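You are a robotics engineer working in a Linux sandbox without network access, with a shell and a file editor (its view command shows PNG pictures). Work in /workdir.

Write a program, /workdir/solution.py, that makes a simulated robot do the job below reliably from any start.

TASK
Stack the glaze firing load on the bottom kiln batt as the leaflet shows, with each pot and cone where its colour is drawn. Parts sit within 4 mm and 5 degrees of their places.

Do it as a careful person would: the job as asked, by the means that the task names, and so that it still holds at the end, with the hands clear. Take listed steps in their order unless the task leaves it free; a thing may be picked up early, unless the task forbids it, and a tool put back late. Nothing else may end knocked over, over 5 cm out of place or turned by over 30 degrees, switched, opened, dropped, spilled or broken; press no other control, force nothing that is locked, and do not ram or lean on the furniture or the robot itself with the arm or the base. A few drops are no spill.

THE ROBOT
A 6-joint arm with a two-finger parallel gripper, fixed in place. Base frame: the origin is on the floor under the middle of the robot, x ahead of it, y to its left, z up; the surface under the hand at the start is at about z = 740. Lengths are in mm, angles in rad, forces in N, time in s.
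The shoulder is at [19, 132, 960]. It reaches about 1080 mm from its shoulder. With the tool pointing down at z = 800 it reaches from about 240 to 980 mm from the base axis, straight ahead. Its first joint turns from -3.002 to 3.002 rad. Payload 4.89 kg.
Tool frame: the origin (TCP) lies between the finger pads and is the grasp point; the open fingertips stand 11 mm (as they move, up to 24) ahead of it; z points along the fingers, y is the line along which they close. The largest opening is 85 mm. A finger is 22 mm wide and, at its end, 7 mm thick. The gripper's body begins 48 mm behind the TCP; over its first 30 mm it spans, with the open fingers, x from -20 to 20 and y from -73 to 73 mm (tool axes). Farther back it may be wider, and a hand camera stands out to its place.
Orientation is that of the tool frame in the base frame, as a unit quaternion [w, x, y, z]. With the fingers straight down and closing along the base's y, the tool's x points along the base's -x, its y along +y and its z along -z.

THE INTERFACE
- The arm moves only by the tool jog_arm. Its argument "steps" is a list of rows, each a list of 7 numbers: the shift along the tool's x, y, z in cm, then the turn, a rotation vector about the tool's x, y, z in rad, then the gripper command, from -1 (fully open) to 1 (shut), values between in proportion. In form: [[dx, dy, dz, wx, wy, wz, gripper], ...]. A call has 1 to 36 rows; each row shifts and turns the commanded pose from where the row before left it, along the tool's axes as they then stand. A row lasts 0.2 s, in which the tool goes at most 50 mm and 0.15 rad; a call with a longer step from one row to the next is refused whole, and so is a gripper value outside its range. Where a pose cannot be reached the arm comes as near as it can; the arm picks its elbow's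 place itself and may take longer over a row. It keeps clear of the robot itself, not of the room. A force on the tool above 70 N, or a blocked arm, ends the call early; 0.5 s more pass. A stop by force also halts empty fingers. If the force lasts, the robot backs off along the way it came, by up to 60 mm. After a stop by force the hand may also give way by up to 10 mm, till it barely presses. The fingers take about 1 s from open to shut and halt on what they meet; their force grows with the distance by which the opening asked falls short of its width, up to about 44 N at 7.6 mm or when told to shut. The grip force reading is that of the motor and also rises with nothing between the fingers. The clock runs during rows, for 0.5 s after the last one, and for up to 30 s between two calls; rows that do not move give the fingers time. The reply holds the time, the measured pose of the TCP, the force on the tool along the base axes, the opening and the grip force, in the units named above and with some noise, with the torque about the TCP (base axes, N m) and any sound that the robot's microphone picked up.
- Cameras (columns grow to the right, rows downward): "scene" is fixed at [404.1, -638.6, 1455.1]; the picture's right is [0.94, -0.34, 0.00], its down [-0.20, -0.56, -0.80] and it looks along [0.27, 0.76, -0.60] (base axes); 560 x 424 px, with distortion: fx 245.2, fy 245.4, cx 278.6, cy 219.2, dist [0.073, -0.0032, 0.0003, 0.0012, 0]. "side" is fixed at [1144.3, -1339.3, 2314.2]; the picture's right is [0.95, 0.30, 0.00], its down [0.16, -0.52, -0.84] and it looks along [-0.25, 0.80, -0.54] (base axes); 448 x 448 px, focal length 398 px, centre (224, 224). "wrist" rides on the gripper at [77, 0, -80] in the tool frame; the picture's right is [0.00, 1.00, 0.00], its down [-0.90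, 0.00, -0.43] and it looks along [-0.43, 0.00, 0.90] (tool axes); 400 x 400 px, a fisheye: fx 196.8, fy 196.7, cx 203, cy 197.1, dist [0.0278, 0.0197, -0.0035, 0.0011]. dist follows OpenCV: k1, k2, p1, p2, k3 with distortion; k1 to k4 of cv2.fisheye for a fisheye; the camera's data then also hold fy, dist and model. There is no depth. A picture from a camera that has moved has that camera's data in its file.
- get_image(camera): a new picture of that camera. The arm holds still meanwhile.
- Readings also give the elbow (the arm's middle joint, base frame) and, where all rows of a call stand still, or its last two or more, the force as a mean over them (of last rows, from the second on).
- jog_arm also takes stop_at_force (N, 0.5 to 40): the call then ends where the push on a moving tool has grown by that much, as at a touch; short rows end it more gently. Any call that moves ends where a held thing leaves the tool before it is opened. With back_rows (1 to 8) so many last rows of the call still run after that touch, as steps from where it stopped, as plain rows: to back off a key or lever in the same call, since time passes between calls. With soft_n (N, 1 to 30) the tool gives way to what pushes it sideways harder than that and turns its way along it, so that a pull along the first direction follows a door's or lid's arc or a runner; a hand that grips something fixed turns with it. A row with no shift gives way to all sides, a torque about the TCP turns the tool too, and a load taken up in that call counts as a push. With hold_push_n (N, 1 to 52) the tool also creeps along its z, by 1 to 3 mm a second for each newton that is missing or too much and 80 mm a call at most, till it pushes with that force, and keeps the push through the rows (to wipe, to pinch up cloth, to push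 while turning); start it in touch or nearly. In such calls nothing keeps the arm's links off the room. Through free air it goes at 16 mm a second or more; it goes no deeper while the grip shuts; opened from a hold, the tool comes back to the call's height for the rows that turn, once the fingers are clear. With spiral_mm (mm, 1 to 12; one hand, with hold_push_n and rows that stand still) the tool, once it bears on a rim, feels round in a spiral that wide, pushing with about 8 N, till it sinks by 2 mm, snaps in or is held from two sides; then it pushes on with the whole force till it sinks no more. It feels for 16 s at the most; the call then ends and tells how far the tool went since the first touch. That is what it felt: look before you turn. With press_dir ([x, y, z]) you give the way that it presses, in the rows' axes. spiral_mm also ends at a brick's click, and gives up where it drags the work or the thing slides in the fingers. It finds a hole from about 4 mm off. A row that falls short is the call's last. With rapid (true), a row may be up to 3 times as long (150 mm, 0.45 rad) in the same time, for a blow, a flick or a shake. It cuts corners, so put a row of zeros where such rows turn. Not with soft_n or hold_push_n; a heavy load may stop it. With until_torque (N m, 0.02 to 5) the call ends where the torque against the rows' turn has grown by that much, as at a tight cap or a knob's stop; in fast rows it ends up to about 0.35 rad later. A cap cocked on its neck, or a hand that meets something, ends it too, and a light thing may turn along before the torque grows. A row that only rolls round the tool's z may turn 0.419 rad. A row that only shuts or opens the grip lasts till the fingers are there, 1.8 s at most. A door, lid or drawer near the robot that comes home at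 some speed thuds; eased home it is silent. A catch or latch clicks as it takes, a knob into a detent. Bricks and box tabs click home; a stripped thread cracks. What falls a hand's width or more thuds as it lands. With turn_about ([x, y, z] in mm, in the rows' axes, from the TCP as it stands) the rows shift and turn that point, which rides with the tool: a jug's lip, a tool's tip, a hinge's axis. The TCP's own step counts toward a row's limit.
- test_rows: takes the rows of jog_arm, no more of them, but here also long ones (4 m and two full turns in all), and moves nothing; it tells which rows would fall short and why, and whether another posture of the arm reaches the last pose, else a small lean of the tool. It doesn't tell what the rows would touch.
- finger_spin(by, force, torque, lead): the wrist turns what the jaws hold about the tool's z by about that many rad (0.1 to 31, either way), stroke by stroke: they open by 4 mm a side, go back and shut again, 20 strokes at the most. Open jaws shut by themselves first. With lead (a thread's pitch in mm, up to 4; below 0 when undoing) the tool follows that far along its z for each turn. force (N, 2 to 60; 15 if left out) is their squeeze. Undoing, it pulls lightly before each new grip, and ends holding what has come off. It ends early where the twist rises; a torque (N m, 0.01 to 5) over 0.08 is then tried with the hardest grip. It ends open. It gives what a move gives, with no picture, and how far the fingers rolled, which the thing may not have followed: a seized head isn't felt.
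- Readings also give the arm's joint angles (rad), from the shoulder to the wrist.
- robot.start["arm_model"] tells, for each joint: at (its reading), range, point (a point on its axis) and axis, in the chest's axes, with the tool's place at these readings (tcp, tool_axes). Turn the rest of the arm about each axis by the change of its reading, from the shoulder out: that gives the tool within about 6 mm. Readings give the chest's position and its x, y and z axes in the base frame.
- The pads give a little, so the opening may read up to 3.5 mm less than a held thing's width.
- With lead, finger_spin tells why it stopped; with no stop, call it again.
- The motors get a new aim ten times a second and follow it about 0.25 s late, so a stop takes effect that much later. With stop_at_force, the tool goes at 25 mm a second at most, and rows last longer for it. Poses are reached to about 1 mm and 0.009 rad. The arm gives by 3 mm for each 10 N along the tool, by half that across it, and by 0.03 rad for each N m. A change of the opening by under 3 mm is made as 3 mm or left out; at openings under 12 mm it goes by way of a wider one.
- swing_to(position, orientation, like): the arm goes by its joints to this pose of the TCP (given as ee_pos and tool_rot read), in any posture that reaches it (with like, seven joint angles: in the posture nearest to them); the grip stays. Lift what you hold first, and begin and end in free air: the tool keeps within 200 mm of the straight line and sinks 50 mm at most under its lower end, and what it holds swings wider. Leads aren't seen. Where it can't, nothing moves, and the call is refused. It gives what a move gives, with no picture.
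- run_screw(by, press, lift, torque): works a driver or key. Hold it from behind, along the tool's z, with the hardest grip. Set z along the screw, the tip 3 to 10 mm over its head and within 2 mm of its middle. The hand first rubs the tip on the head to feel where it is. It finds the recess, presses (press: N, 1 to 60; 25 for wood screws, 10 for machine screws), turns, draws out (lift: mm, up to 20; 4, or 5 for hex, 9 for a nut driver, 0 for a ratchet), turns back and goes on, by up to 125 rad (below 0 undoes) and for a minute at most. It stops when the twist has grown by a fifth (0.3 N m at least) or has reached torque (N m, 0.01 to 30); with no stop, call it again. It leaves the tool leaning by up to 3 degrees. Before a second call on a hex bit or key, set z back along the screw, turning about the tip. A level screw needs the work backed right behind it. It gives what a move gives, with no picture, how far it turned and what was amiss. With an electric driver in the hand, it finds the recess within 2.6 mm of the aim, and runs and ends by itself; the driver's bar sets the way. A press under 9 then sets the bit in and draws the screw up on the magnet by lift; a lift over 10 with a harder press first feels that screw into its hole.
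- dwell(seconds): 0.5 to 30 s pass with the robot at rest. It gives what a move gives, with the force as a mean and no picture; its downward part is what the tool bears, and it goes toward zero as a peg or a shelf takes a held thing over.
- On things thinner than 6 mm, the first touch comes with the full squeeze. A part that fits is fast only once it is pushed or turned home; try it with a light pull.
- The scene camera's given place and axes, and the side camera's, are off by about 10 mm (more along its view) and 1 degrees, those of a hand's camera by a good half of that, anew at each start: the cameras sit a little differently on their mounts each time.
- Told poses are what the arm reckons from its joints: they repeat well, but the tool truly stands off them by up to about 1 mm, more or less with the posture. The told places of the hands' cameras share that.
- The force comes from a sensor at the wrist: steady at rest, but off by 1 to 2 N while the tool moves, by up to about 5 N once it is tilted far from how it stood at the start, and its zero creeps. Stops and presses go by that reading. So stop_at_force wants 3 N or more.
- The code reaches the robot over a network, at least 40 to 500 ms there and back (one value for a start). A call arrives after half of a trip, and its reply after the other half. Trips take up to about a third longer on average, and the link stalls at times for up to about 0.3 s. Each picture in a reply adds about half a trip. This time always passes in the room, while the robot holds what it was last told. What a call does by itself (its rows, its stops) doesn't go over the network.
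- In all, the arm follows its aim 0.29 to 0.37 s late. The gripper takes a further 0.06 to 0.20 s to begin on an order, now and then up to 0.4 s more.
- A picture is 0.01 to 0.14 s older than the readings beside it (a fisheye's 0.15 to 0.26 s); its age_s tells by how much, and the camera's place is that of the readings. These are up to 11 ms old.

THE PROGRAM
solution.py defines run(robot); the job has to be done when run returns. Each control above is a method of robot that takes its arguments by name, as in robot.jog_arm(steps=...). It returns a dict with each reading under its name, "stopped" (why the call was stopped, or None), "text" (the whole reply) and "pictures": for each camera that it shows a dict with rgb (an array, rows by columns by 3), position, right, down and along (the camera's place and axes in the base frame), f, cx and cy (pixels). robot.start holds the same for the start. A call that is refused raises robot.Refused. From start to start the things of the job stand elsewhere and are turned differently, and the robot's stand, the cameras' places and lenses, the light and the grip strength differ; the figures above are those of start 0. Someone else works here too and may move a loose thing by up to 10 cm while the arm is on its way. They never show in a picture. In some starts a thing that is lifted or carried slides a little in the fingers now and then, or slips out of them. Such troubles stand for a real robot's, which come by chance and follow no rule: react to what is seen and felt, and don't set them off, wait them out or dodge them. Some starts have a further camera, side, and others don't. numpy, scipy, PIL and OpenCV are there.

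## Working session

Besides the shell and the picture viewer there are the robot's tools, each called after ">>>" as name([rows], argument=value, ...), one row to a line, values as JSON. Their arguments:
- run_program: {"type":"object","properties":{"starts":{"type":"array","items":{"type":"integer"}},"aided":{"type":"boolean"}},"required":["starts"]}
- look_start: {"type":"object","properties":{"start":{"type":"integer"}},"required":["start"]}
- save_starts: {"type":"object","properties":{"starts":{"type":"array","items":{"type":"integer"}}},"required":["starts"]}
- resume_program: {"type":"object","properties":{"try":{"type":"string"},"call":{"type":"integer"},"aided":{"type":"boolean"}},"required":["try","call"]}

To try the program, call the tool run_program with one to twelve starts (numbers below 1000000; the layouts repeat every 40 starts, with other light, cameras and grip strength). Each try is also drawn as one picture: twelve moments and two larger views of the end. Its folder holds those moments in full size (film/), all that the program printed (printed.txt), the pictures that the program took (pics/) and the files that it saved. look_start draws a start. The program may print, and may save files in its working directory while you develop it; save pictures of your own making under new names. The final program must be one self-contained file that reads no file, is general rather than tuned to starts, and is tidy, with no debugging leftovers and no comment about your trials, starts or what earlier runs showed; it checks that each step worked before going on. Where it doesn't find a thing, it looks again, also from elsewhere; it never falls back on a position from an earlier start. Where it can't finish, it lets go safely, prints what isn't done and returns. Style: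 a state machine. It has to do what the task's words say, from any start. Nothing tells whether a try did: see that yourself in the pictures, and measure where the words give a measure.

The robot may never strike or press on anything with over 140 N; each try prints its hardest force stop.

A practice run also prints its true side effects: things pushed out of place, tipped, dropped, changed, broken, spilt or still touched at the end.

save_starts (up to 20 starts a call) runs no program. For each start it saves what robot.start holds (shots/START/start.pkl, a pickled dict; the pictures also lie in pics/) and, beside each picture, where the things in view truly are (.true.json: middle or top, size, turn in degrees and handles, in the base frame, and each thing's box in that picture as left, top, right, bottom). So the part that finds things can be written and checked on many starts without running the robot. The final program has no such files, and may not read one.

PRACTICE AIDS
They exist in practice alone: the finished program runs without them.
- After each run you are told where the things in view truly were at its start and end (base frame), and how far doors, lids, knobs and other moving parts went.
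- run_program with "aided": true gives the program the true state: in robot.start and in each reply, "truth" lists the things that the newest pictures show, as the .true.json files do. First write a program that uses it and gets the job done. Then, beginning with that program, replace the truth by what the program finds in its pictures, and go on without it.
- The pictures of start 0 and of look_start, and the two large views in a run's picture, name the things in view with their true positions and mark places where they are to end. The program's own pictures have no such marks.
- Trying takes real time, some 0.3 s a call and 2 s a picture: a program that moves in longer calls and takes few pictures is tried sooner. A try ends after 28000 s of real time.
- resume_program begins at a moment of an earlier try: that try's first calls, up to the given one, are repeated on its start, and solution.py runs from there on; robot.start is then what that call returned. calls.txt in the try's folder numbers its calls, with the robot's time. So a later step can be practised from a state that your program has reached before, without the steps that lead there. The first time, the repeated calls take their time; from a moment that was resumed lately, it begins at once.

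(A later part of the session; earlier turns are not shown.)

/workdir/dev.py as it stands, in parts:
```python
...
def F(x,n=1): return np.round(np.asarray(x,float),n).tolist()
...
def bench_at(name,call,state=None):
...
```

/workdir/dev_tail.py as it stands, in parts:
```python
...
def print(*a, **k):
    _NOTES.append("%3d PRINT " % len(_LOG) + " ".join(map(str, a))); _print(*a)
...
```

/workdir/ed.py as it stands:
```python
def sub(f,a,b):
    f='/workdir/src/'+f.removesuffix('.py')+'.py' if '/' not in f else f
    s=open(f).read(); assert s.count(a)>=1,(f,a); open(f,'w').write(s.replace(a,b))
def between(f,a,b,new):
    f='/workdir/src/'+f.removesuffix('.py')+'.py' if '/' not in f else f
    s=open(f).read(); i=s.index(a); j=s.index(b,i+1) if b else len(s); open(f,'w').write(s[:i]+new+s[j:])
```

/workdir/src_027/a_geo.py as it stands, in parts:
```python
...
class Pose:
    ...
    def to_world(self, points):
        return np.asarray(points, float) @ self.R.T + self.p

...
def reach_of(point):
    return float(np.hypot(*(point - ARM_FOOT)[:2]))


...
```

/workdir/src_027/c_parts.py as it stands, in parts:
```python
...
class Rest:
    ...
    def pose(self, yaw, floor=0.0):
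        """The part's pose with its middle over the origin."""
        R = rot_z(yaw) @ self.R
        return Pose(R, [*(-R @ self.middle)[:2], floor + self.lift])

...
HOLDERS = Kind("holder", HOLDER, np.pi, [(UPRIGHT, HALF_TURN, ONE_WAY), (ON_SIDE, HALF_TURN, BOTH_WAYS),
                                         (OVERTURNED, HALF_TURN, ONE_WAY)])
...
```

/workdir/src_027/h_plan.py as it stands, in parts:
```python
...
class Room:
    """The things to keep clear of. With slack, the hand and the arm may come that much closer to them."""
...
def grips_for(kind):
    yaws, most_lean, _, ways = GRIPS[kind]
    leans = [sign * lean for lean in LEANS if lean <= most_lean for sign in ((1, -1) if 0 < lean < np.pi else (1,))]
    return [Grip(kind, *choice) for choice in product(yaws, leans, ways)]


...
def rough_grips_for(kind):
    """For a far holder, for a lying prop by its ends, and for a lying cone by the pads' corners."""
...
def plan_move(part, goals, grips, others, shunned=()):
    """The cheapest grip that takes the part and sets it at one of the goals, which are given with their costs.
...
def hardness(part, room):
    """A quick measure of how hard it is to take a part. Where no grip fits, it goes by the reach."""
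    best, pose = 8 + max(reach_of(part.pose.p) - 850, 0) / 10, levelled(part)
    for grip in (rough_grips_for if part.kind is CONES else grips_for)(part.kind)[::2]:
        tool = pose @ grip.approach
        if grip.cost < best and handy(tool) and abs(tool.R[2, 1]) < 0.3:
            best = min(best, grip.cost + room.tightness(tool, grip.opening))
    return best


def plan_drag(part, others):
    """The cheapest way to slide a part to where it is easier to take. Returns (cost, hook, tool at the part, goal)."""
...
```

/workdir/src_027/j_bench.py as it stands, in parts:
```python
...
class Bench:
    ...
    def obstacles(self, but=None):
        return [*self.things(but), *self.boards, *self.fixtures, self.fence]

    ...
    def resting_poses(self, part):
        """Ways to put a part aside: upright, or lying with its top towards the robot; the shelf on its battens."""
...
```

```bash
cd /workdir; cat t_pd.py; cat dev.py; ls runs/027_start2156 runs/027_start2156/pics | head -40; grep -c "plan drag" runs/02[3-7]_*/notes.txt | grep -v ":0"
```

```text
from dev import *
for a in sys.argv[1:]:
    name,call=a.split('@'); B=bench_at(name,int(call),'CHOOSE'); H=B.only(HOLDERS); obs=B.obstacles(H); t0=time.time()
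    c,hook,tool,goal=plan_drag(H,obs)
    print(a,F(H.pose.p),round(c,1),hook and (F(hook.spot),F(joints_for(tool),2),'arm',round(Room(obs).arm_gap(joints_for(tool)),1),F(Room(obs).gaps(Body(hand_shape(0),tool))),F(goal.p),round(np.degrees(goal.yaw))),round(time.time()-t0))
import sys,pickle,glob,os,time; sys.path.insert(0,'/workdir/src')
import importlib
for f in sorted(glob.glob('/workdir/src/[a-j]_*.py')):
    globals().update(vars(importlib.import_module(os.path.basename(f)[:-3])))
np.set_printoptions(suppress=True,linewidth=200)
def load(path):
    L=pickle.load(open(path+'/log.pkl','rb'))
    s=L[0]['state']; cam=Camera(L[0]['pictures']['wrist'],Pose(rotation_of(s['tool_rot']),s['ee_pos']))
    V=[];T={}
    for l in L:
        v=View(l['pictures']['wrist'],cam,l['state']['width']); v.tag=l.get('tag'); v.truth=l.get('truth',[]); V.append(v)
        for t in l.get('truth',[]): T[(t['name'],tuple(t['centre']))]=t
    return cam,V,list(T.values())
def named(T,n): return [t for t in T if n in t['name']]
def tpose(t): return flat_pose(*t['centre'][:2],t['foot_top_z'][0],np.radians(t['yaw']))
def overlay(v,bodies,zoom=3,centre=None,half=None,others=()):
    im=cv2.resize(v.rgb.astype(np.uint8)[:,:,::-1],None,fx=zoom,fy=zoom,interpolation=cv2.INTER_CUBIC).copy()
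    m=cv2.resize(v.clear.astype(np.float32),None,fx=zoom,fy=zoom); cs,_=cv2.findContours((m>.5).astype(np.uint8),cv2.RETR_LIST,cv2.CHAIN_APPROX_NONE); cv2.drawContours(im,cs,-1,(255,255,0),1)
    for b in bodies:
        _,px,_,k=visible_contour(b,v,[o for o in [*bodies,*others] if o is not b])
        for p,kk in zip((px+.5)*zoom-.5,k): cv2.circle(im,tuple((p*16).round().astype(int)),12,[(0,0,255),(255,0,255),(0,200,0)][kk],-1,cv2.LINE_AA,4)
    if centre is not None:
        c=((v.pixels(np.asarray(centre,float))+.5)*zoom).astype(int); h=int(half*zoom)
        im=cv2.copyMakeBorder(im,2000,2000,2000,2000,cv2.BORDER_CONSTANT)[c[1]-h+2000:c[1]+h+2000,c[0]-h+2000:c[0]+h+2000]
    return im
def sheet(ims,n,name='v/a.png'):
    ims=list(ims)
    while len(ims)%n: ims.append(np.zeros_like(ims[0]))
    cv2.imwrite(name,np.vstack([np.hstack(ims[i:i+n]) for i in range(0,len(ims),n)]))
RUNS=sorted(glob.glob('/workdir/runs/007_*'))+sorted(glob.glob('/workdir/runs/006_*'))
def calibrated(r):
    cam,V,T=load(r)
    b=Body(BATT,tpose(named(T,'batt')[0]),LEVEL); s=Body(SHELF,tpose(named(T,'shelf')[0]),LEVEL*[1,1,100,1,1,1])
    fit([b,s],V,(10,8,6,4,3,2,1.5,1.5),camera=cam); cam.calibrated=True
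    for v in V: v.forget()
    return cam,V,T,b,s

def setup(r):
    cam,V,T=load(r); O=[v for v in V if v.tag=='over']
    P=find_plates(O,cam); cam.calibrated=True
    for v in V: v.forget()
    fit(P,V,(3,2,1.5,1.5),camera=cam)
    L=find_leaflet(O,P)
    return cam,V,T,P,L
def F(x,n=1): return np.round(np.asarray(x,float),n).tolist()
KINDS={k.name:k for k in(BATTS,SHELVES,SETTERS,POTS,PROPS,HOLDERS,CONES)}
def dataset(name):
    r=glob.glob('/workdir/runs/'+name)[0]; st,L,*rest=pickle.load(open(r+'/log.pkl','rb'))
    D=pickle.load(open(r+'/set.pkl','rb')) if os.path.exists(r+'/set.pkl') else rest[1]
    cam=Camera(st['pictures']['wrist'],Pose(rotation_of(st['tool_rot']),st['ee_pos'])); cam.told_mount=Pose(*D['mount']); cam.correct(D['error']); cam.calibrated=True
    leaflet=Body(LEAFLET,Pose(*D['leaflet']),LEVEL,'white'); V=[]
    for k in D['looks']:
        o=L[k['call']-1][2]; v=View(o['pictures']['wrist'],cam,k['width']); v.call,v.state,v.truth=k['call'],k['state'],o.get('truth',[]); v.parts=[]; v.part=None; v.leaflet=leaflet
        for n,c,p,held,placed,mine in k['parts']:
            q=Part(KINDS[n],c,Pose(*p)); q.held,q.placed=held,placed; v.parts.append(q)
            if mine: v.part=q
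        v.goal=k['goal'] and Pose(*k['goal']); V.append(v)
    return cam,V
def of(v,kind): return next(p for p in v.parts if p.kind is kind)
def rest(v,p): return [q for q in v.parts if q is not p]+[v.leaflet]
import builtins
def _f(x):
    if isinstance(x, Pose): return "<%.1f %.1f %.1f y%.0f t%.0f>" % (*x.p, np.degrees(x.yaw), np.degrees(x.tilt))
    if isinstance(x, (float, np.floating)): return "%.2f" % x
    if isinstance(x, np.ndarray): return "[" + " ".join(_f(v) for v in x) + "]"
    if isinstance(x, (tuple, list)): return "(" + " ".join(_f(v) for v in x) + ")"
    return str(x)
builtins.note=lambda *a: os.environ.get('LOUD') and print(*map(_f,a),flush=True)
def truth_of(start):
    import json; T={}
    for f in glob.glob(f'/workdir/shots/{start%40}/pics/*.true.json'):
        J=json.load(open(f))
        for t in (J if isinstance(J,list) else J['things']): T[(t['name'],tuple(t['centre']))]=t
    return list(T.values())
def from_pics(name,first=0,last=10**9,widths=85):
    import json
    V=[];cam=None
    for f in sorted(glob.glob(f'/workdir/runs/{name}/pics/*_wrist.json')):
        J=json.load(open(f)); J['rgb']=cv2.imread(f[:-4]+'png')[:,:,::-1]; n=int(os.path.basename(f)[:3])
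        if cam is None: cam=Camera(J,Pose(rotation_of([0,0,1,0]),np.array(J['position'])-rotation_of([0,0,1,0])@[77,0,-80]))
        elif first<=n<=last: V.append(View(J,cam,widths))
    return cam,V
from functools import lru_cache
@lru_cache(None)
def rundata(name):
    r='/workdir/runs/'+name; st,L,_=pickle.load(open(r+'/log.pkl','rb')); return st,L,pickle.load(open(r+'/states.pkl','rb'))
def bench_at(name,call,state=None):
    st,L,S=rundata(name); c,n,D=[s for s in S if s[0]<=call and state in(None,s[1])][-1]
    B=Bench([],Body(LEAFLET,Pose(*D['leaflet']),LEVEL,'white')); B.places=places_for(['blue','yellow','teal','pink','green'],['red','white','grey']); B.mine=None
    B.boards=[Body(BOARD,Pose(*p),LEVEL,'board') for p in D['boards']]; B.fixtures=[Body(RACK if r else BATTENS,Pose(*p)) for r,p in D['fixtures']]
    for k,col,p,held,i,mine,standing in D['parts']:
        q=Part(KINDS[k],col,Pose(*p),STANDING if standing else LOOSE); q.held=held; B.parts.append(q)
        if i is not None: B.places[i].part=q
        if mine: B.mine=q
    for pl in B.places:
        if pl.part: pl.seat=B.only(pl.base).pose.inv()@pl.part.pose
    cam=Camera(st['pictures']['wrist'],Pose(rotation_of(st['tool_rot']),st['ee_pos'])); cam.told_mount=Pose(*D['mount']); cam.correct(D['error']); cam.calibrated=True; cam.cast=D['cast']
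    B.cam,B.name,B.D=cam,name,D
    return B
def views_at(B,a,b):
    L=rundata(B.name)[1]; V=[]
    for i in range(a,b+1):
        if L[i-1][0]=='get_image':
            w=next(L[j][2]['width'] for j in range(i-2,-1,-1) if L[j][0]!='get_image'); v=View(L[i-1][2]['pictures']['wrist'],B.cam,w); v.call=i; v.truth=L[i-1][2].get('truth',[]); V.append(v)
    return V
def true_at(name,call,what):
    return [(t['name'],t['centre'],t['yaw'],t['tilt']) for t in rundata(name)[1][call-1][2].get('truth',[]) if what in t['name']]
runs/027_start2156:
calls.txt
film
film.png
log.pkl
notes.txt
pics
printed.txt
solution.py
states.pkl

runs/027_start2156/pics:
000_scene.json
000_scene.png
000_side.json
000_side.png
000_wrist.json
000_wrist.png
004_wrist.json
004_wrist.png
006_wrist.json
006_wrist.png
009_wrist.json
009_wrist.png
012_wrist.json
012_wrist.png
014_wrist.json
014_wrist.png
017_wrist.json
017_wrist.png
020_wrist.json
020_wrist.png
023_wrist.json
023_wrist.png
025_wrist.json
025_wrist.png
028_wrist.json
028_wrist.png
030_wrist.json
030_wrist.png
runs/023_start1168/notes.txt:1
runs/023_start1169/notes.txt:1
runs/023_start1178/notes.txt:1
runs/023_start1181/notes.txt:1
runs/023_start1185/notes.txt:1
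runs/023_start1226/notes.txt:1
runs/023_start1266/notes.txt:1
runs/025_start2015/notes.txt:1
runs/025_start2025/notes.txt:1
runs/025_start2042/notes.txt:1
runs/025_start2049/notes.txt:1
runs/025_start2059/notes.txt:1
runs/026_start2089/notes.txt:8
runs/026_start2093/notes.txt:1
runs/026_start2099/notes.txt:1
runs/026_start2102/notes.txt:13
runs/026_start2113/notes.txt:14
runs/027_start2129/notes.txt:3
runs/027_start2139/notes.txt:1
runs/027_start2156/notes.txt:22
```

```bash
cd /workdir; export OMP_NUM_THREADS=1 OPENBLAS_NUM_THREADS=1; cat pics.py; sed -n 224,240p runs/027_start2156/notes.txt; python - <<'E'
from dev import *
B=bench_at('027_start2156',216,'CHOOSE')
for p in B.parts: print(p.kind.name,p.colour,F(p.pose.p),round(np.degrees(p.pose.yaw)))
for b in B.boards: print('board',F(b.pose.p),round(np.degrees(b.pose.yaw)),b.shape.radius)
for b in B.fixtures: print('fix',F(b.pose.p),round(np.degrees(b.pose.yaw)))
E
sed -n 1,94p src/c_parts.py
```

```text
import sys,cv2,numpy as np,glob,os
r='/workdir/runs/'+sys.argv[1]; a,b=int(sys.argv[2]),int(sys.argv[3]); n=int(sys.argv[4]) if len(sys.argv)>4 else 5
ims=[]
for f in sorted(glob.glob(r+'/pics/*_wrist.png')):
    k=int(os.path.basename(f)[:3])
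    if a<=k<=b:
        im=cv2.imread(f); cv2.putText(im,str(k),(5,20),0,.7,(255,255,0),2); ims.append(im)
while len(ims)%n: ims.append(ims[0]*0)
cv2.imwrite('v/a.png',np.vstack([np.hstack(ims[i:i+n]) for i in range(0,len(ims),n)]))
214  901 look ahead inf
214  910 plan aside holder inf None
214  916 plan drag 22.49 ([36.00 -0.00 11.00] <963.5 340.8 786.5 y-159.3 t149.6> [0.20 1.19 0.84 2.55 1.49 -0.14] <976.2 308.5 749.0 y126.4 t0.0>)
214  916 == LOCATE
216  931 locate [-0.04 -0.01 0.00] 0.72 0.95 219 (0.95 0.99 0.99 0.97)
216  931 == DRAG
219  940 hooked <0.3 -0.5 -0.7 y-0.0 t0.2> [-0.34 -0.70 0.43] [0.30 0.30 3.60]
220  943 dragged False [-13.94 -5.40 -1.47] [1.70 1.70 3.40]
221  945 == SEEK
227  960 recheck terracotta holder <976.3 309.3 749.6 y124.4 t0.3> 0.69 595 0.67
227  960 recheck red cone <896.6 441.7 749.2 y90.5 t0.1> 0.59 182 0.60
227  960 recheck white cone <900.2 321.5 752.4 y95.8 t0.3> 0.69 189 0.59
227  960 recheck grey cone <898.4 381.4 750.4 y-28.1 t0.3> 0.41 158 0.41
227  960 == CHOOSE
227  960 look ahead inf
227  969 plan aside holder inf None
227  978 plan drag 22.34 ([36.00 -0.00 11.00] <955.5 338.8 786.6 y-159.3 t154.2> [0.20 1.18 0.81 2.44 1.50 -0.14] <979.1 298.4 749.0 y127.2 t0.0>)
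batt white [777.1, 98.9, 740.0] -90
shelf white [778.0, 100.1, 817.5] -90
pot blue [809.8, 159.8, 757.0] -90
pot yellow [741.3, 100.0, 757.0] -90
pot teal [810.1, 40.1, 757.0] -90
pot pink [875.2, -178.9, 749.0] 79
pot green [794.2, -91.3, 749.0] 95
holder terracotta [984.8, 311.0, 749.0] 121
setter white [810.1, 39.5, 752.0] -90
setter white [809.3, 159.3, 752.0] -90
setter white [741.7, 99.6, 752.0] -90
prop white [718.9, 187.1, 752.0] -90
prop white [719.3, 11.3, 752.0] -90
cone red [896.6, 441.6, 749.0] 91
cone white [900.0, 321.5, 749.0] 90
cone grey [898.3, 381.6, 749.0] -28
prop white [835.6, 99.5, 752.0] -90
board [840.8, -178.6, 740.0] 90 201.68601835526428
board [859.1, 380.4, 740.0] 92 201.68601835526428
fix [783.5, 378.3, 769.4] 92
fix [898.3, 381.6, 749.0] -88
from b_shape import *
# ---------------------------------------------------------------- the parts
# Each part's frame lies in the middle of its underside; y points to the back of the drawings.

BOARD_Z = TABLE_Z + 9.0
BATT_THICK, SHELF_THICK, HOLDER_THICK = 12.0, 8.0, 16.0
PROP_HEIGHT, SETTER_FLOOR, HOLDER_FLOOR, CONE_SIDE = 65.5, 5.0, 4.0, 15.76
SETTER_SPOTS = [(-60.0, 32.0), (0.0, -36.0), (60.0, 32.0)]
STUD_SPOTS = [(0.0, 58.0), (-88.0, -58.0), (88.0, -58.0)]
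SHELF_POT_SPOTS = [(-66.0, 36.0), (66.0, 36.0)]
FINGER_HOLES = [(-27.0, 0.0), (27.0, 0.0)]
HOLDER_SPOT = (0.0, -48.0)
CONE_SPOTS = [(-36.0, 0.0), (0.0, 0.0), (36.0, 0.0)]

BOARD = Shape([box(-124, 124, -159, 159, 0, BOARD_Z - TABLE_Z)], spacing=10.0)
BATTENS = Shape([box(x - 5, x + 5, -70, 70, -20, 0) for x in (-70, 70)], spacing=4.0)
RACK = Shape([box(-76, 76, -14, 14, 0, 11)], spacing=4.0)
BATT = Shape([box(-110, 110, -80, 80, 0, BATT_THICK)],
             [(ring(30.75, BATT_THICK, spot, 48), PRINT, FLAT) for spot in SETTER_SPOTS], 5.0)
SHELF = Shape([box(-105, 105, -75, 75, 0, SHELF_THICK)],
              [(ring(20.75, SHELF_THICK, spot), PRINT, FLAT) for spot in SHELF_POT_SPOTS]
              + [(rectangle(-55.7, 55.7, -65.7, -30.3, SHELF_THICK), PRINT, FLAT)]
              + [(ring(15.5, SHELF_THICK, spot), CREASE, FLAT) for spot in FINGER_HOLES]
              + [(ring(6.5, SHELF_THICK, spot, 20), CREASE, FLAT) for spot in STUD_SPOTS], 4.0)
SETTER = Shape([turned((25.4, 0), (25.6, 10.8))],
               [(ring(21.4, 10.3), CREASE, NEAR_SIDE), (ring(19.55, 6.8), PRINT, INNER_WALL)])
POT = Shape([turned((15.4, 0), (21.5, 35.5)), turned((23, 34), (23, 43.3))], [(ring(20, 44.2), CREASE, FLAT)])
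STEM = Shape([turned((13, 0), (13, PROP_HEIGHT))])
SPIGOT = Shape([turned((5.5, PROP_HEIGHT - 1), (5.4, 70.5), (3.8, 73), count=18)])
PROP = Shape(STEM.pieces + SPIGOT.pieces, [(ring(7, 0, count=18), CREASE, FLAT)])
HOLDER = Shape([box(-52, 52, -14, 14, 0, HOLDER_THICK)],
               [(ring(9.7, HOLDER_THICK, spot, 24), CREASE, FLAT) for spot in CONE_SPOTS])
CONE = Shape([turned((9.1, 0), (9.1, 26), (3.8, 58), count=3, phase=-np.pi / 2)], spacing=2.0)

# For the parts that bear others in hollows: what goes in, and where it stands.
HOLLOWS = {HOLDER: (CONE, [(*spot, HOLDER_FLOOR) for spot in CONE_SPOTS]), SETTER: (POT, [(0, 0, SETTER_FLOOR)])}

# The leaflet's frame lies in the middle of its lower edge, with y up the page and z out of it.
LEAFLET_SLOPE = np.radians(60.0)
LEAFLET = Shape([box(-210, 210, 0, 302, -2, 0),
                 [(x, y, z) for x in (-208, 208) for y, z in ((3, -3), (200, -3), (72, -130))],
                 [(x, y, z) for x in (-210, 210) for y, z in ((0, -3), (2, -2), (97, -170), (99, -169))]],
                [(rectangle(x0, x1, y0, y1, 0), PRINT, FLAT) for x0, x1, y0, y1 in (
                    (-201, 201, 8.3, 270.5), (-201, 201, 95.5, 183.5), (-100.5, 100.5, 95.5, 270.5),
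                    (0, 201, 8.3, 270.5))], 8.0)

# To the leaflet's right, this job's stretch of the bench ends and another's things stand. The arm keeps out of there.
FENCE = Shape([box(580, 700, -130, 380, 0, 265)], spacing=12.0)


class Rest:
    """A way for a part to lie.

    The headings differ in bulk and are searched for; the turns, added to them, only show in the edges.
    """

    def __init__(self, shape, turn, headings, turns):
        self.R, self.middle = rot(turn), shape.middle
        self.lift = -(shape.corners @ self.R[2]).min()
        self.headings, self.turns = headings, turns

    def pose(self, yaw, floor=0.0):
        """The part's pose with its middle over the origin."""
        R = rot_z(yaw) @ self.R
        return Pose(R, [*(-R @ self.middle)[:2], floor + self.lift])

    def like(self, pose, floor):
        """The pose of this sort that is most like the given one."""
        axis = 0 if abs(self.R[2, 2]) > 0.9 else 2
        yaw = np.arctan2(*pose.R[1::-1, axis]) - np.arctan2(*self.R[1::-1, axis])
        return self.pose(yaw, floor).shifted(pose.to_world(self.middle) * LEVEL_PART)


class Kind:
    """A sort of part: its shape, the ways it may lie (the proper one first) and its symmetry about z."""

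    def __init__(self, name, shape, period, rests):
        self.name, self.shape, self.period = name, shape, period
        self.rests = [Rest(shape, *rest) for rest in rests]


ONE_WAY, BOTH_WAYS, HALF_TURN, FULL_TURN = [0.0], [0.0, np.pi], np.arange(12) * np.pi / 12, np.arange(36) * np.pi / 18
UPRIGHT, ON_SIDE, OVERTURNED, ROUND = (0, 0, 0), (np.pi / 2, 0, 0), (np.pi, 0, 0), 0.0
BOARDS = Kind("board", BOARD, np.pi, [(UPRIGHT, FULL_TURN[:18], ONE_WAY)])
BATTS = Kind("batt", BATT, 2 * np.pi, [(UPRIGHT, FULL_TURN[:18], BOTH_WAYS)])
SHELVES = Kind("shelf", SHELF, 2 * np.pi, [(UPRIGHT, FULL_TURN[:18], BOTH_WAYS)])
SETTERS = Kind("setter", SETTER, ROUND, [(UPRIGHT, ONE_WAY, ONE_WAY), (OVERTURNED, ONE_WAY, ONE_WAY)])
POTS = Kind("pot", POT, ROUND, [(UPRIGHT, ONE_WAY, ONE_WAY), ((1.35, 0, 0), ONE_WAY, FULL_TURN[::6]),
                                (OVERTURNED, ONE_WAY, ONE_WAY)])
PROPS = Kind("prop", PROP, ROUND, [(UPRIGHT, ONE_WAY, ONE_WAY), (ON_SIDE, HALF_TURN, BOTH_WAYS)])
HOLDERS = Kind("holder", HOLDER, np.pi, [(UPRIGHT, HALF_TURN, ONE_WAY), (ON_SIDE, HALF_TURN, BOTH_WAYS),
                                         (OVERTURNED, HALF_TURN, ONE_WAY)])
CONES = Kind("cone", CONE, 2 * np.pi / 3, [(UPRIGHT, ONE_WAY, HALF_TURN[:8:2]),
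                                           ((-np.pi / 2, 0, 0), HALF_TURN, BOTH_WAYS)])
```

```bash
cd /workdir; diff src_025/h_plan.py src/h_plan.py; ls runs/027_start2156/pics | sed -n 90,130p | tr '\n' ' '
```

```text
221c221
< # ---------------------------------------------------------------- dragging a part that no grip fits
---
> # ---------------------------------------------------------------- sliding a part that no grip fits
223,226c223,228
< # The shut fingertips in a part's hollow or pressed on its top; spot is where their lowest edge lies in its frame.
< Hook = namedtuple("Hook", "spot opening hold", defaults=(1.0, None))
< HOOK_PLAY, HOOK_TURNS, HOOK_LEANS = 3.0, np.arange(-0.5, 0.6, 0.125), np.arange(0.45, 0.9, 0.08)
< DRAW_TURNS, DRAW_LENGTHS = np.radians([0, 25, -25, 50, -50, 75, -75, 100, -100]), (12, 20, 30, 40, 55, 70, 90)
---
> # The shut fingertips in a part's hollow, on its top or behind it. They come down at spot, given in the part's frame,
> # go down by press from the touch, and move by play before the part follows.
> Hook = namedtuple("Hook", "spot press play opening hold", defaults=(0.8, 3.0, 1.0, None))
> HOOK_TURNS, HOOK_LEANS, QUARTERS = np.arange(-0.5, 0.6, 0.125), np.arange(0.45, 0.9, 0.08), np.arange(4) * np.pi / 2
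> DRAW_TURNS, PUSH_TURNS = np.radians(np.arange(-100, 101, 25)), np.radians(np.arange(-20, 21, 10))
> DRAW_LENGTHS = (12, 20, 30, 40, 55, 70, 90, 115, 140)
230d231
<     """Whether a part lies on its side, so that it may roll."""
234c235
< def hook_spots(part, x):
---
> def hook_spots(part, x, out):
237,240d237
<     out = heading(azimuth_of(pose.to_world((x, 0, 0))))
<     if lies(part):
<         skin = pose.to_world(part.shape.skin)
<         return [(0.0, skin[skin[:, 2] > part.top - 1].mean(0))]
247,261c244,269
< def hooks_for(part, x, room):
<     """The ways to set the fingertips on a part, as (cost, tightness, hook, tool); the cheapest first."""
<     if lies(part):
<         axis = np.arctan2(*part.pose.R[1::-1, 2])
<         stances = [(lean, axis + turn, lean) for turn in BOTH_WAYS for lean in (0.0, 0.2, 0.4)]
<     else:
<         out = azimuth_of(part.pose.to_world((x, 0, 0)))
<         stances = [(abs(turn) + abs(lean - 0.6), out + turn, lean) for turn in HOOK_TURNS for lean in HOOK_LEANS]
<     options = []
<     for (cost, spot), (extra, yaw, lean), back in product(hook_spots(part, x), stances, BOTH_WAYS):
<         R = tool_rotation(yaw + back, lean, yaw)
<         edge = R @ (-11 * np.sign(R[2, 0]) * (lean > 0), 0, fingertip(0))
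<         tool = Pose(R, spot - edge)
<         options.append((cost + extra, room.column(tool, 0), Hook(part.pose.to_local(spot)), tool))
<     return sorted((option for option in options if option[1] < np.inf), key=lambda option: sum(option[:2]))
---
> def pulls(part):
>     """Ways to draw a setter or the holder towards the robot: where along it, the hooks and the directions."""
>     for x, _ in CONE_SPOTS[::2] if part.kind is HOLDERS else CONE_SPOTS[1:2]:
>         out, hooks = azimuth_of(part.pose.to_world((x, 0, 0))), []
>         for (cost, spot), turn, lean, back in product(hook_spots(part, x, heading(out)), HOOK_TURNS, HOOK_LEANS,
>                                                       BOTH_WAYS):
>             R = tool_rotation(out + turn + back, lean, out + turn)
>             edge = R @ (-11 * np.sign(R[2, 0]), 0, fingertip(0))
>             hooks.append((cost + abs(turn) + abs(lean - 0.6), Hook(part.pose.to_local(spot)), Pose(R, spot - edge)))
>         yield x, hooks, [(0.4 * abs(turn), -heading(out + turn)) for turn in DRAW_TURNS]
> 
> 
> def pushes(part):
>     """The same for pushing a lying part along its axis. A cone doesn't roll, so it may also be pushed sideways."""
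>     skin, axis = part.pose.to_world(part.shape.skin) - part.centre, np.arctan2(*part.pose.R[1::-1, 2])
>     for yaw in axis + QUARTERS[::1 if part.kind is CONES else 2]:
>         way, hooks = heading(yaw), []
>         rear = np.array([*part.centre[:2], part.bottom]) + (skin @ way).min() * way
>         for aside, rise, lean, turn in product((0, 5, -5), (0, 5), (0.0, 0.25, 0.5), QUARTERS):
>             play = 5 + 5 * abs(np.sin(turn))
>             spot = rear - (11 + play) * way + aside * np.cross(UP, way) + rise * UP
>             R = tool_rotation(yaw + turn, lean, azimuth_of(spot))
>             tip = R @ (0, 0, fingertip(0)) - (np.abs(R[2, :2]) @ (11, 8) + 2) * UP
>             hook = Hook(part.pose.to_local(spot), -1.0, play)
>             hooks.append(((abs(aside) + rise + play) / 5 + lean, hook, Pose(R, spot - tip)))
>         yield 0.0, hooks, [(2 * abs(turn), heading(yaw + turn)) for turn in PUSH_TURNS]
285,292d292
< def draw_ways(part, x):
<     """The directions to draw a part in, with their costs: along its axis if it lies, else towards the robot."""
<     if lies(part):
<         axis = np.arctan2(*part.pose.R[1::-1, 2])
<         return [(2 * abs(turn), heading(axis + back + turn)) for back in BOTH_WAYS for turn in (0.0, 0.3, -0.3)]
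<     return [(0.4 * abs(turn), -heading(azimuth_of(part.pose.to_world((x, 0, 0))) + turn)) for turn in DRAW_TURNS]
< 
< 
294c294
<     """The cheapest way to draw a part to where it is easier to take. Returns (cost, hook, tool at the part, goal)."""
---
>     """The cheapest way to slide a part to where it is easier to take. Returns (cost, hook, tool at the part, goal)."""
301a302
>     landing, higher = Room([*others, part]) if lies(part) else room, Room([one for one in others if one.top > foot + 5])
309,311c310,313
<     hooks = {x: hooks_for(part, x, room) for x, _ in (CONE_SPOTS[::2] if part.kind is HOLDERS else CONE_SPOTS[1:2])}
<     for x in filter(hooks.get, hooks):
<         for cost, way in draw_ways(part, x):
---
>     for x, hooks, ways in (pushes if lies(part) else pulls)(part):
>         hooks = [(cost, landing.column(tool, 0), hook, tool) for cost, hook, tool in hooks]
>         hooks = sorted((hook for hook in hooks if hook[1] < np.inf), key=lambda hook: sum(hook[:2]))
>         for cost, way in ways if hooks else []:
314,315c316
<                 left = np.min([margins(pose) for pose in extremes], axis=0)
<                 if np.any(left < needed):
---
>                 if np.any(np.min([margins(pose) for pose in extremes], axis=0) < needed):
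316a318
>                 free = min(higher.tree.query(pose.to_world(part.shape.skin))[0].min() for pose in extremes)
318,321c320,323
<                 extra = cost + length / 40 + pushed / 20 + 2 * np.exp(-left[0] / 5) + hardness(part.copy(goal), room)
<                 options.append((extra, x, length * way, goal))
<     for extra, x, draw, goal in sorted(options, key=cost_of):
<         for cost, tightness, hook, tool in hooks[x]:
---
>                 extra = length / 40 + pushed / 20 + 8 * np.exp(-free / 12) + hardness(part.copy(goal), room)
>                 options.append((cost + extra, hooks, length * way, goal))
>     for extra, hooks, draw, goal in sorted(options, key=cost_of):
>         for cost, tightness, hook, tool in hooks:
323,324c325,327
<                 way = [room.tightness(pose, 0) for pose in straight(tool, tool.shifted(draw))]
<                 cost += 2 * max(tightness, *way, room.column(tool.shifted(draw), 0))
---
>                 end = tool.shifted(draw + hook.play * unit(draw))
>                 way = [room.tightness(pose, 0) for pose in straight(tool, end)]
>                 cost += 2 * max(tightness, *way, room.column(end, 0))
161_wrist.png 163_wrist.json 163_wrist.png 168_wrist.json 168_wrist.png 170_wrist.json 170_wrist.png 184_wrist.json 184_wrist.png 187_wrist.json 187_wrist.png 189_wrist.json 189_wrist.png 192_wrist.json 192_wrist.png 200_wrist.json 200_wrist.png 202_wrist.json 202_wrist.png 208_wrist.json 208_wrist.png 210_wrist.json 210_wrist.png 218_wrist.json 218_wrist.png 220_wrist.json 220_wrist.png 227_wrist.json 227_wrist.png 230_wrist.json 230_wrist.png 232_wrist.json 232_wrist.png 234_wrist.json 234_wrist.png 236_wrist.json 236_wrist.png 244_wrist.json 244_wrist.png 246_wrist.json 246_wrist.png 
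```

```bash
cd /workdir; python pics.py 027_start2156 225 236 3; ls runs | grep -E "start(1156|1196|1236|2036|2076|2116|36|76|116|156)$"; for r in $(ls runs | grep -E "^02[0-7]_start"); do s=${r#*start}; if [ $((s%40)) = 36 ]; then echo $r; grep "plan aside\|plan drag\|look ahead\|dragged" runs/$r/notes.txt | head -8; fi; done
```

```text
012_start36
013_start76
021_start1156
021_start1156
196  823 look ahead inf
196  832 plan aside holder inf None
196  837 plan drag 19.78 ([-36.00 -0.00 11.00] <997.6 275.4 785.9 y30.8 t142.8> [0.08 1.21 0.85 2.67 1.30 2.77] <948.1 299.4 749.0 y97.5 t0.0>)
202  867 dragged False [-52.71 -15.78 -1.43] [2.10 -1.40 3.20]
209  885 look ahead inf
209  893 plan aside holder 5.91 (2.00 None 0 7.00 0.59 0.00 True 48.88 [0.03 1.25 0.66 2.04 0.99 -1.34] <746.1 -372.2 740.0 y-28.5 t0.0>)
221  959 look ahead 0.85
027_start2156
214  901 look ahead inf
214  910 plan aside holder inf None
214  916 plan drag 22.49 ([36.00 -0.00 11.00] <963.5 340.8 786.5 y-159.3 t149.6> [0.20 1.19 0.84 2.55 1.49 -0.14] <976.2 308.5 749.0 y126.4 t0.0>)
220  943 dragged False [-13.94 -5.40 -1.47] [1.70 1.70 3.40]
227  960 look ahead inf
227  969 plan aside holder inf None
227  978 plan drag 22.34 ([36.00 -0.00 11.00] <955.5 338.8 786.6 y-159.3 t154.2> [0.20 1.18 0.81 2.44 1.50 -0.14] <979.1 298.4 749.0 y127.2 t0.0>)
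233 1005 dragged False [0.99 -14.36 1.30] [1.10 2.50 3.30]
```

View /workdir/v/a.png

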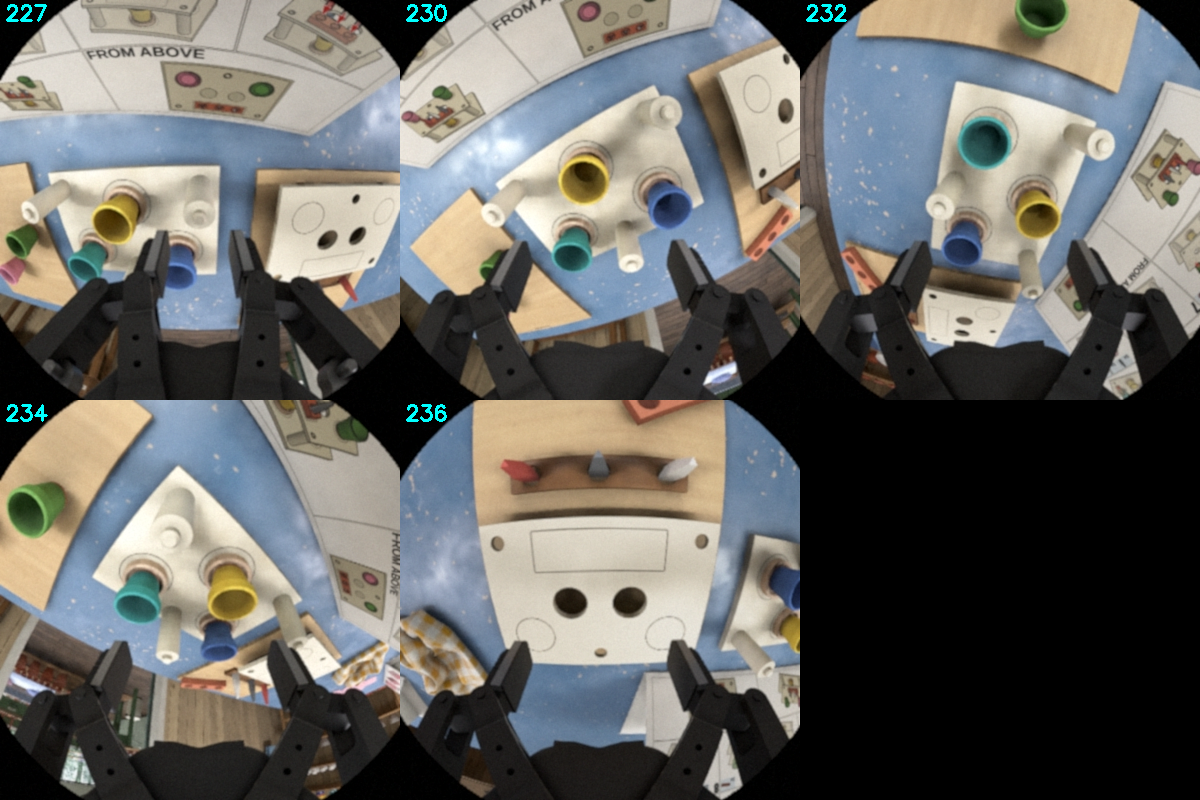

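```bash
cd /workdir; export OMP_NUM_THREADS=1 OPENBLAS_NUM_THREADS=1; nproc; free -g | head -2; for r in runs/01[7-9]_* runs/02[0-7]_*; do c=$(grep -m1 -B1 "plan drag" $r/notes.txt 2>/dev/null | grep "aside holder" | awk '{print $1}'); [ -n "$c" ] && [ -f $r/states.pkl ] && echo "$(basename $r)@$c"; done | tee drags.txt; cat t_push.py | head -40
```

```text
1
               total        used        free      shared  buff/cache   available
Mem:               3           0           2           0           0           3
017_start123@320
017_start128@286
017_start129@253
017_start131@279
018_start1003@202
018_start1008@200
018_start1015@193
018_start1018@196
018_start1021@194
018_start1026@206
018_start1036@216
019_start1042@195
019_start1043@213
019_start1055@197
020_start1083@196
020_start1088@192
020_start1089@219
020_start1095@191
020_start1101@195
020_start1106@199
021_start1128@210
021_start1131@197
021_start1138@199
021_start1141@195
021_start1146@197
021_start1155@197
021_start1156@196
021_start1186@205
022_start1128@1
023_start1168@205
023_start1169@202
023_start1178@216
023_start1181@212
023_start1185@211
023_start1226@198
023_start1266@206
025_start2015@215
025_start2025@200
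025_start2042@200
025_start2049@206
025_start2059@197
026_start2089@272
026_start2099@224
027_start2129@228
027_start2139@220
027_start2156@214
from dev import *
for a in sys.argv[1:]:
    name,call=a.split('@'); B=bench_at(name,int(call),'CHOOSE'); t0=time.time()
    H=[p for p in B.loose() if lies(p)][0]; obs=B.obstacles(H)
    c,hook,tool,goal=plan_drag(H,obs)
    print(a,H.kind.name,F(H.centre),round(c,1),hook and (F(hook.spot),'lean',round(180-np.degrees(tool.tilt)),F(Room(obs).gaps(Body(hand_shape(0),tool))),'by',F(goal.p-H.pose.p),round(hardness(H.copy(goal),Room(obs)),1)),round(time.time()-t0),flush=True)
```

```bash
cd /workdir; export OMP_NUM_THREADS=1 OPENBLAS_NUM_THREADS=1; cat > t_seq.py <<'E'
from dev import *
import h_plan
for a in sys.argv[1:]:
    name,call=a.split('@')
    try: B=bench_at(name,int(call),'CHOOSE')
    except Exception as e: print(a,'no state',e); continue
    H=next(p for p in B.parts if p.kind is HOLDERS); obs=B.obstacles(H); t0=time.time(); out=[]
    high=Room([o for o in obs if o.top>H.pose.p[2]+5 and o.top<900])
    goal0=[(0.0,p) for p in B.resting_poses(H)][:2]
    for i in range(5):
        c,hook,tool,goal=h_plan.plan_drag(H,obs)
        if hook is None: out.append('NONE'); break
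        fr=high.tree.query(goal.to_world(H.shape.skin))[0].min()
        d=np.linalg.norm((goal.p-H.pose.p)[:2]); H.pose=goal
        c2,g,_,_=h_plan.plan_move(H,goal0,grips_for(HOLDERS)+rough_grips_for(HOLDERS),obs)
        out.append('%.0fmm free%.0f c%.1f->%.1f/%s'%(d,fr,c,c2,g and round(np.degrees(g.skew))))
        if c2<np.inf and g.skew<=0.3: break
    print(a,' | '.join(out),round(time.time()-t0),flush=True)
E
timeout 570 python t_seq.py 027_start2156@214 027_start2139@220 027_start2129@228 025_start2015@215 025_start2025@200 025_start2042@200 025_start2049@206 025_start2059@197 023_start1168@205 023_start1178@216 023_start1181@212 023_start1226@198 021_start1131@197 019_start1043@213
```

```text
027_start2156@214 9mm free21 c22.5->inf/None | 11mm free21 c22.4->8.7/38 | 11mm free20 c22.9->inf/None | 11mm free20 c22.5->8.5/38 | 11mm free19 c22.9->inf/None 26
027_start2139@220 27mm free34 c2.3->1.2/0 9
027_start2129@228 23mm free36 c4.7->2.9/0 6
025_start2015@215 33mm free27 c4.3->2.2/0 7
025_start2025@200 35mm free38 c4.4->2.5/0 6
025_start2042@200 10mm free31 c4.8->4.1/0 8
025_start2049@206 23mm free36 c4.6->2.9/0 7
025_start2059@197 27mm free34 c2.3->1.2/0 11
023_start1168@205 103mm free41 c7.7->inf/None | 10mm free32 c2.1->inf/None | 9mm free21 c4.0->inf/None | 11mm free14 c5.2->inf/None | 11mm free9 c8.0->inf/None 40
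023_start1178@216 40mm free36 c8.1->3.5/0 3
023_start1181@212 137mm free41 c13.1->4.4/0 3
023_start1226@198 25mm free35 c24.1->inf/None | 10mm free29 c21.5->9.1/28 | 113mm free32 c13.8->3.3/0 18
021_start1131@197 108mm free56 c6.2->1.5/0 6
019_start1043@213 30mm free43 c4.7->1.7/0 8
```

```bash
cd /workdir; export OMP_NUM_THREADS=1 OPENBLAS_NUM_THREADS=1; python - <<'E'
from ed import *
sub('h_plan','8 + max(reach_of(part.pose.p) - 850, 0) / 10','8 + max(reach_of(part.pose.p) - 850, 0) / 3')
E
sed -i 's/for p in B.resting_poses(H)\]\[:2\]/for p in B.resting_poses(H)]/' t_seq.py
timeout 570 python t_seq.py 027_start2156@214 023_start1168@205 023_start1226@198 021_start1156@196 018_start1036@216 023_start1266@206 021_start1146@197 021_start1186@205 020_start1106@199 018_start1026@206 023_start1169@202 023_start1185@211 021_start1155@197 021_start1128@210 021_start1138@199 021_start1141@195
```

```text
027_start2156@214 15mm free24 c49.6->inf/None | 15mm free20 c45.2->6.0/38 | 9mm free16 c42.7->5.7/28 | 10mm free12 c42.1->5.4/15 29
023_start1168@205 103mm free41 c7.7->inf/None | 10mm free32 c2.1->inf/None | 9mm free21 c4.0->inf/None | 11mm free14 c5.2->inf/None | 11mm free9 c8.0->inf/None 49
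023_start1226@198 86mm free28 c47.9->7.1/15 8
021_start1156@196 15mm free27 c49.2->inf/None | 14mm free20 c45.1->5.8/28 | 9mm free16 c42.5->5.7/28 | 10mm free12 c42.0->5.5/15 26
018_start1036@216 15mm free27 c48.2->inf/None | 14mm free20 c44.3->5.6/28 | 9mm free16 c41.7->5.6/28 | 10mm free12 c41.2->5.5/15 31
023_start1266@206 86mm free28 c47.3->6.8/15 7
021_start1146@197 86mm free28 c47.2->6.8/15 8
021_start1186@205 86mm free28 c47.3->6.8/15 7
020_start1106@199 86mm free29 c48.3->7.2/15 6
018_start1026@206 86mm free29 c47.3->6.8/15 6
023_start1169@202 23mm free36 c4.6->2.8/0 7
023_start1185@211 35mm free38 c4.3->2.3/0 7
021_start1155@197 25mm free8 c11.9->4.1/15 6
021_start1128@210 103mm free41 c8.1->inf/None | 10mm free32 c2.0->inf/None | 9mm free22 c4.0->inf/None | 11mm free14 c5.1->inf/None | 11mm free10 c7.9->inf/None 36
021_start1138@199 40mm free36 c7.9->3.3/0 3
021_start1141@195 137mm free41 c12.1->3.9/0 3
```

```bash
cd /workdir; export OMP_NUM_THREADS=1 OPENBLAS_NUM_THREADS=1; for r in 023_start1168 021_start1128 021_start1155 018_start1036 023_start1226; do echo $r; grep "plan aside\|plan drag\|look ahead\|dragged\|step 7" runs/$r/notes.txt | head -8; done; grep -n "def resting_poses" -A28 src/j_bench.py
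```

```text
023_start1168
205 1271 look ahead inf
205 1272 plan aside holder inf None
205 1274 plan drag 7.33 ([48.41 -0.00 16.00] <945.5 411.9 791.5 y-148.0 t149.6> [0.26 1.21 0.77 2.49 1.42 -0.26] <974.9 384.5 749.0 y-145.1 t0.0>)
211 1320 dragged False [-12.25 -58.28 -0.35] [0.70 1.80 2.90]
218 1356 look ahead 3.74
244 1520 plan step 7: terracotta holder at [0.0, -48.0] on the shelf <981.9 370.2 749.0 y-161.9 t0.0> 3.70 (2.00 None -32 7.00 0.42 3.14 [0.24 1.21 0.76 2.39 1.54 -0.07])
325 1997 review step 7: terracotta holder at [0.0, -48.0] on the shelf <-3.5 1.2 0.0 y-0.1 t0.0> 0.63 1065
325 1998 plan step 7: terracotta holder at [0.0, -48.0] on the shelf <838.7 69.1 825.6 y2.5 t0.0> 0.75 (2.00 None 0.00 7.00 0.00 0.00 [-0.08 0.82 1.16 1.98 1.57 -0.13])
021_start1128
210  930 look ahead inf
210  930 plan aside holder inf None
210  930 plan drag inf None
236 1046 plan step 7: terracotta holder at [0.0, -48.0] on the shelf <995.7 428.3 749.0 y-162.7 t0.0> inf None
236 1050 plan aside holder inf None
236 1051 plan drag inf None
236 PRINT choose: there is no grip for step 7: terracotta holder at [0.0, -48.0] on the shelf
242 1076 plan step 7: terracotta holder at [0.0, -48.0] on the shelf <995.9 428.3 749.0 y-162.9 t0.0> inf None
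021_start1155
197  823 look ahead inf
197  831 plan aside holder 6.48 (2.00 None 0 7.00 -0.42 0.00 True 57.41 [0.32 1.25 0.63 2.18 1.87 -2.37] <697.1 -146.2 749.0 y-12.9 t0.0>)
197  836 plan drag 7.07 ([36.00 -0.00 11.00] <913.4 383.3 786.6 y-163.0 t154.2> [0.28 1.12 0.93 2.50 1.56 -0.02] <930.5 323.6 749.0 y137.5 t0.0>)
203  870 dragged False [-10.86 -38.03 0.21] [-1.10 -0.40 -0.30]
210  894 look ahead 2.12
236 1009 plan step 7: terracotta holder at [0.0, -48.0] on the shelf <930.7 323.6 749.0 y138.0 t0.0> 2.12 (2.00 None 0.00 7.00 -0.42 0.00 [0.30 1.26 0.61 2.09 1.93 -2.14])
309 1296 review step 7: terracotta holder at [0.0, -48.0] on the shelf <0.3 0.2 0.0 y0.2 t0.0> 0.60 1068
018_start1036
216  980 look ahead inf
216  989 plan aside holder inf None
216  996 plan drag 0.82 ([-36.00 0.00 11.00] <995.5 275.7 785.9 y30.8 t142.8> [0.08 1.21 0.87 2.67 1.30 2.77] <965.7 303.2 749.0 y84.4 t0.0>)
222 1038 dragged False [-37.40 -10.66 -1.63] [0.70 0.40 4.70]
229 1069 look ahead inf
229 1083 plan aside holder 6.64 (2.00 None 0 7.00 0.59 0.00 True 57.41 [0.04 1.25 0.66 2.07 1.00 -1.29] <683.1 -365.2 740.0 y-30.4 t0.0>)
229 1091 plan drag 0.47 ([-36.00 0.00 11.00] <961.4 270.1 786.4 y-177.7 t148.5> [0.17 1.13 0.97 2.65 1.64 0.11] <937.6 293.0 749.0 y71.8 t0.0>)
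235 1128 dragged False [-39.20 -10.70 -2.19] [1.00 -0.40 3.20]
023_start1226
198 1386 look ahead inf
198 1390 plan aside holder inf None
198 1395 plan drag 22.71 ([-36.53 4.47 14.00] <961.9 384.0 789.1 y37.5 t145.0> [0.20 1.22 0.81 2.59 1.32 2.76] <943.5 338.6 749.0 y90.4 t0.0>)
204 1456 dragged False [-28.01 -85.53 -3.45] [-0.10 -0.50 0.60]
211 1487 look ahead inf
211 1493 plan aside holder 7.37 (2.00 None -30 7.00 -0.42 3.14 True 48.88 [0.09 1.23 0.66 2.03 1.18 1.94] <620.9 339.2 740.0 y-177.0 t0.0>)
223 1585 look ahead 0.71
249 1744 plan step 7: terracotta holder at [0.0, -48.0] on the shelf <621.7 338.3 740.0 y-177.8 t0.0> 0.71 (2.00 None 0.00 7.00 0.00 3.14 [0.34 0.68 1.69 2.37 1.57 0.30])
335:    def resting_poses(self, part):
336-        """Ways to put a part aside: upright, or lying with its top towards the robot; the shelf on its battens."""
337-        if part.kind is SHELVES:
338-            return [self.fixtures[0].pose @ flat_pose(0, 0, 0, turn) for turn in BOTH_WAYS]
339-        upright, lying = [], []
340-        for point in self.free_spots(part):
341-            out = azimuth_of(point)
342-            upright += [flat_pose(*point, out + turn) for turn in np.arange(0, part.kind.period + 0.01, 0.53)]
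343-            if part.kind in (POTS, PROPS, CONES, HOLDERS) and part.pose.tilt > 0.7:
344-                rest = part.kind.rests[1]
345-                for turn in (0.0, 0.9, -0.9):
346-                    lying.append(rest.pose(out + np.pi + turn - np.arctan2(rest.R[1, 2], rest.R[0, 2])).shifted(point))
347-        return upright + lying
```

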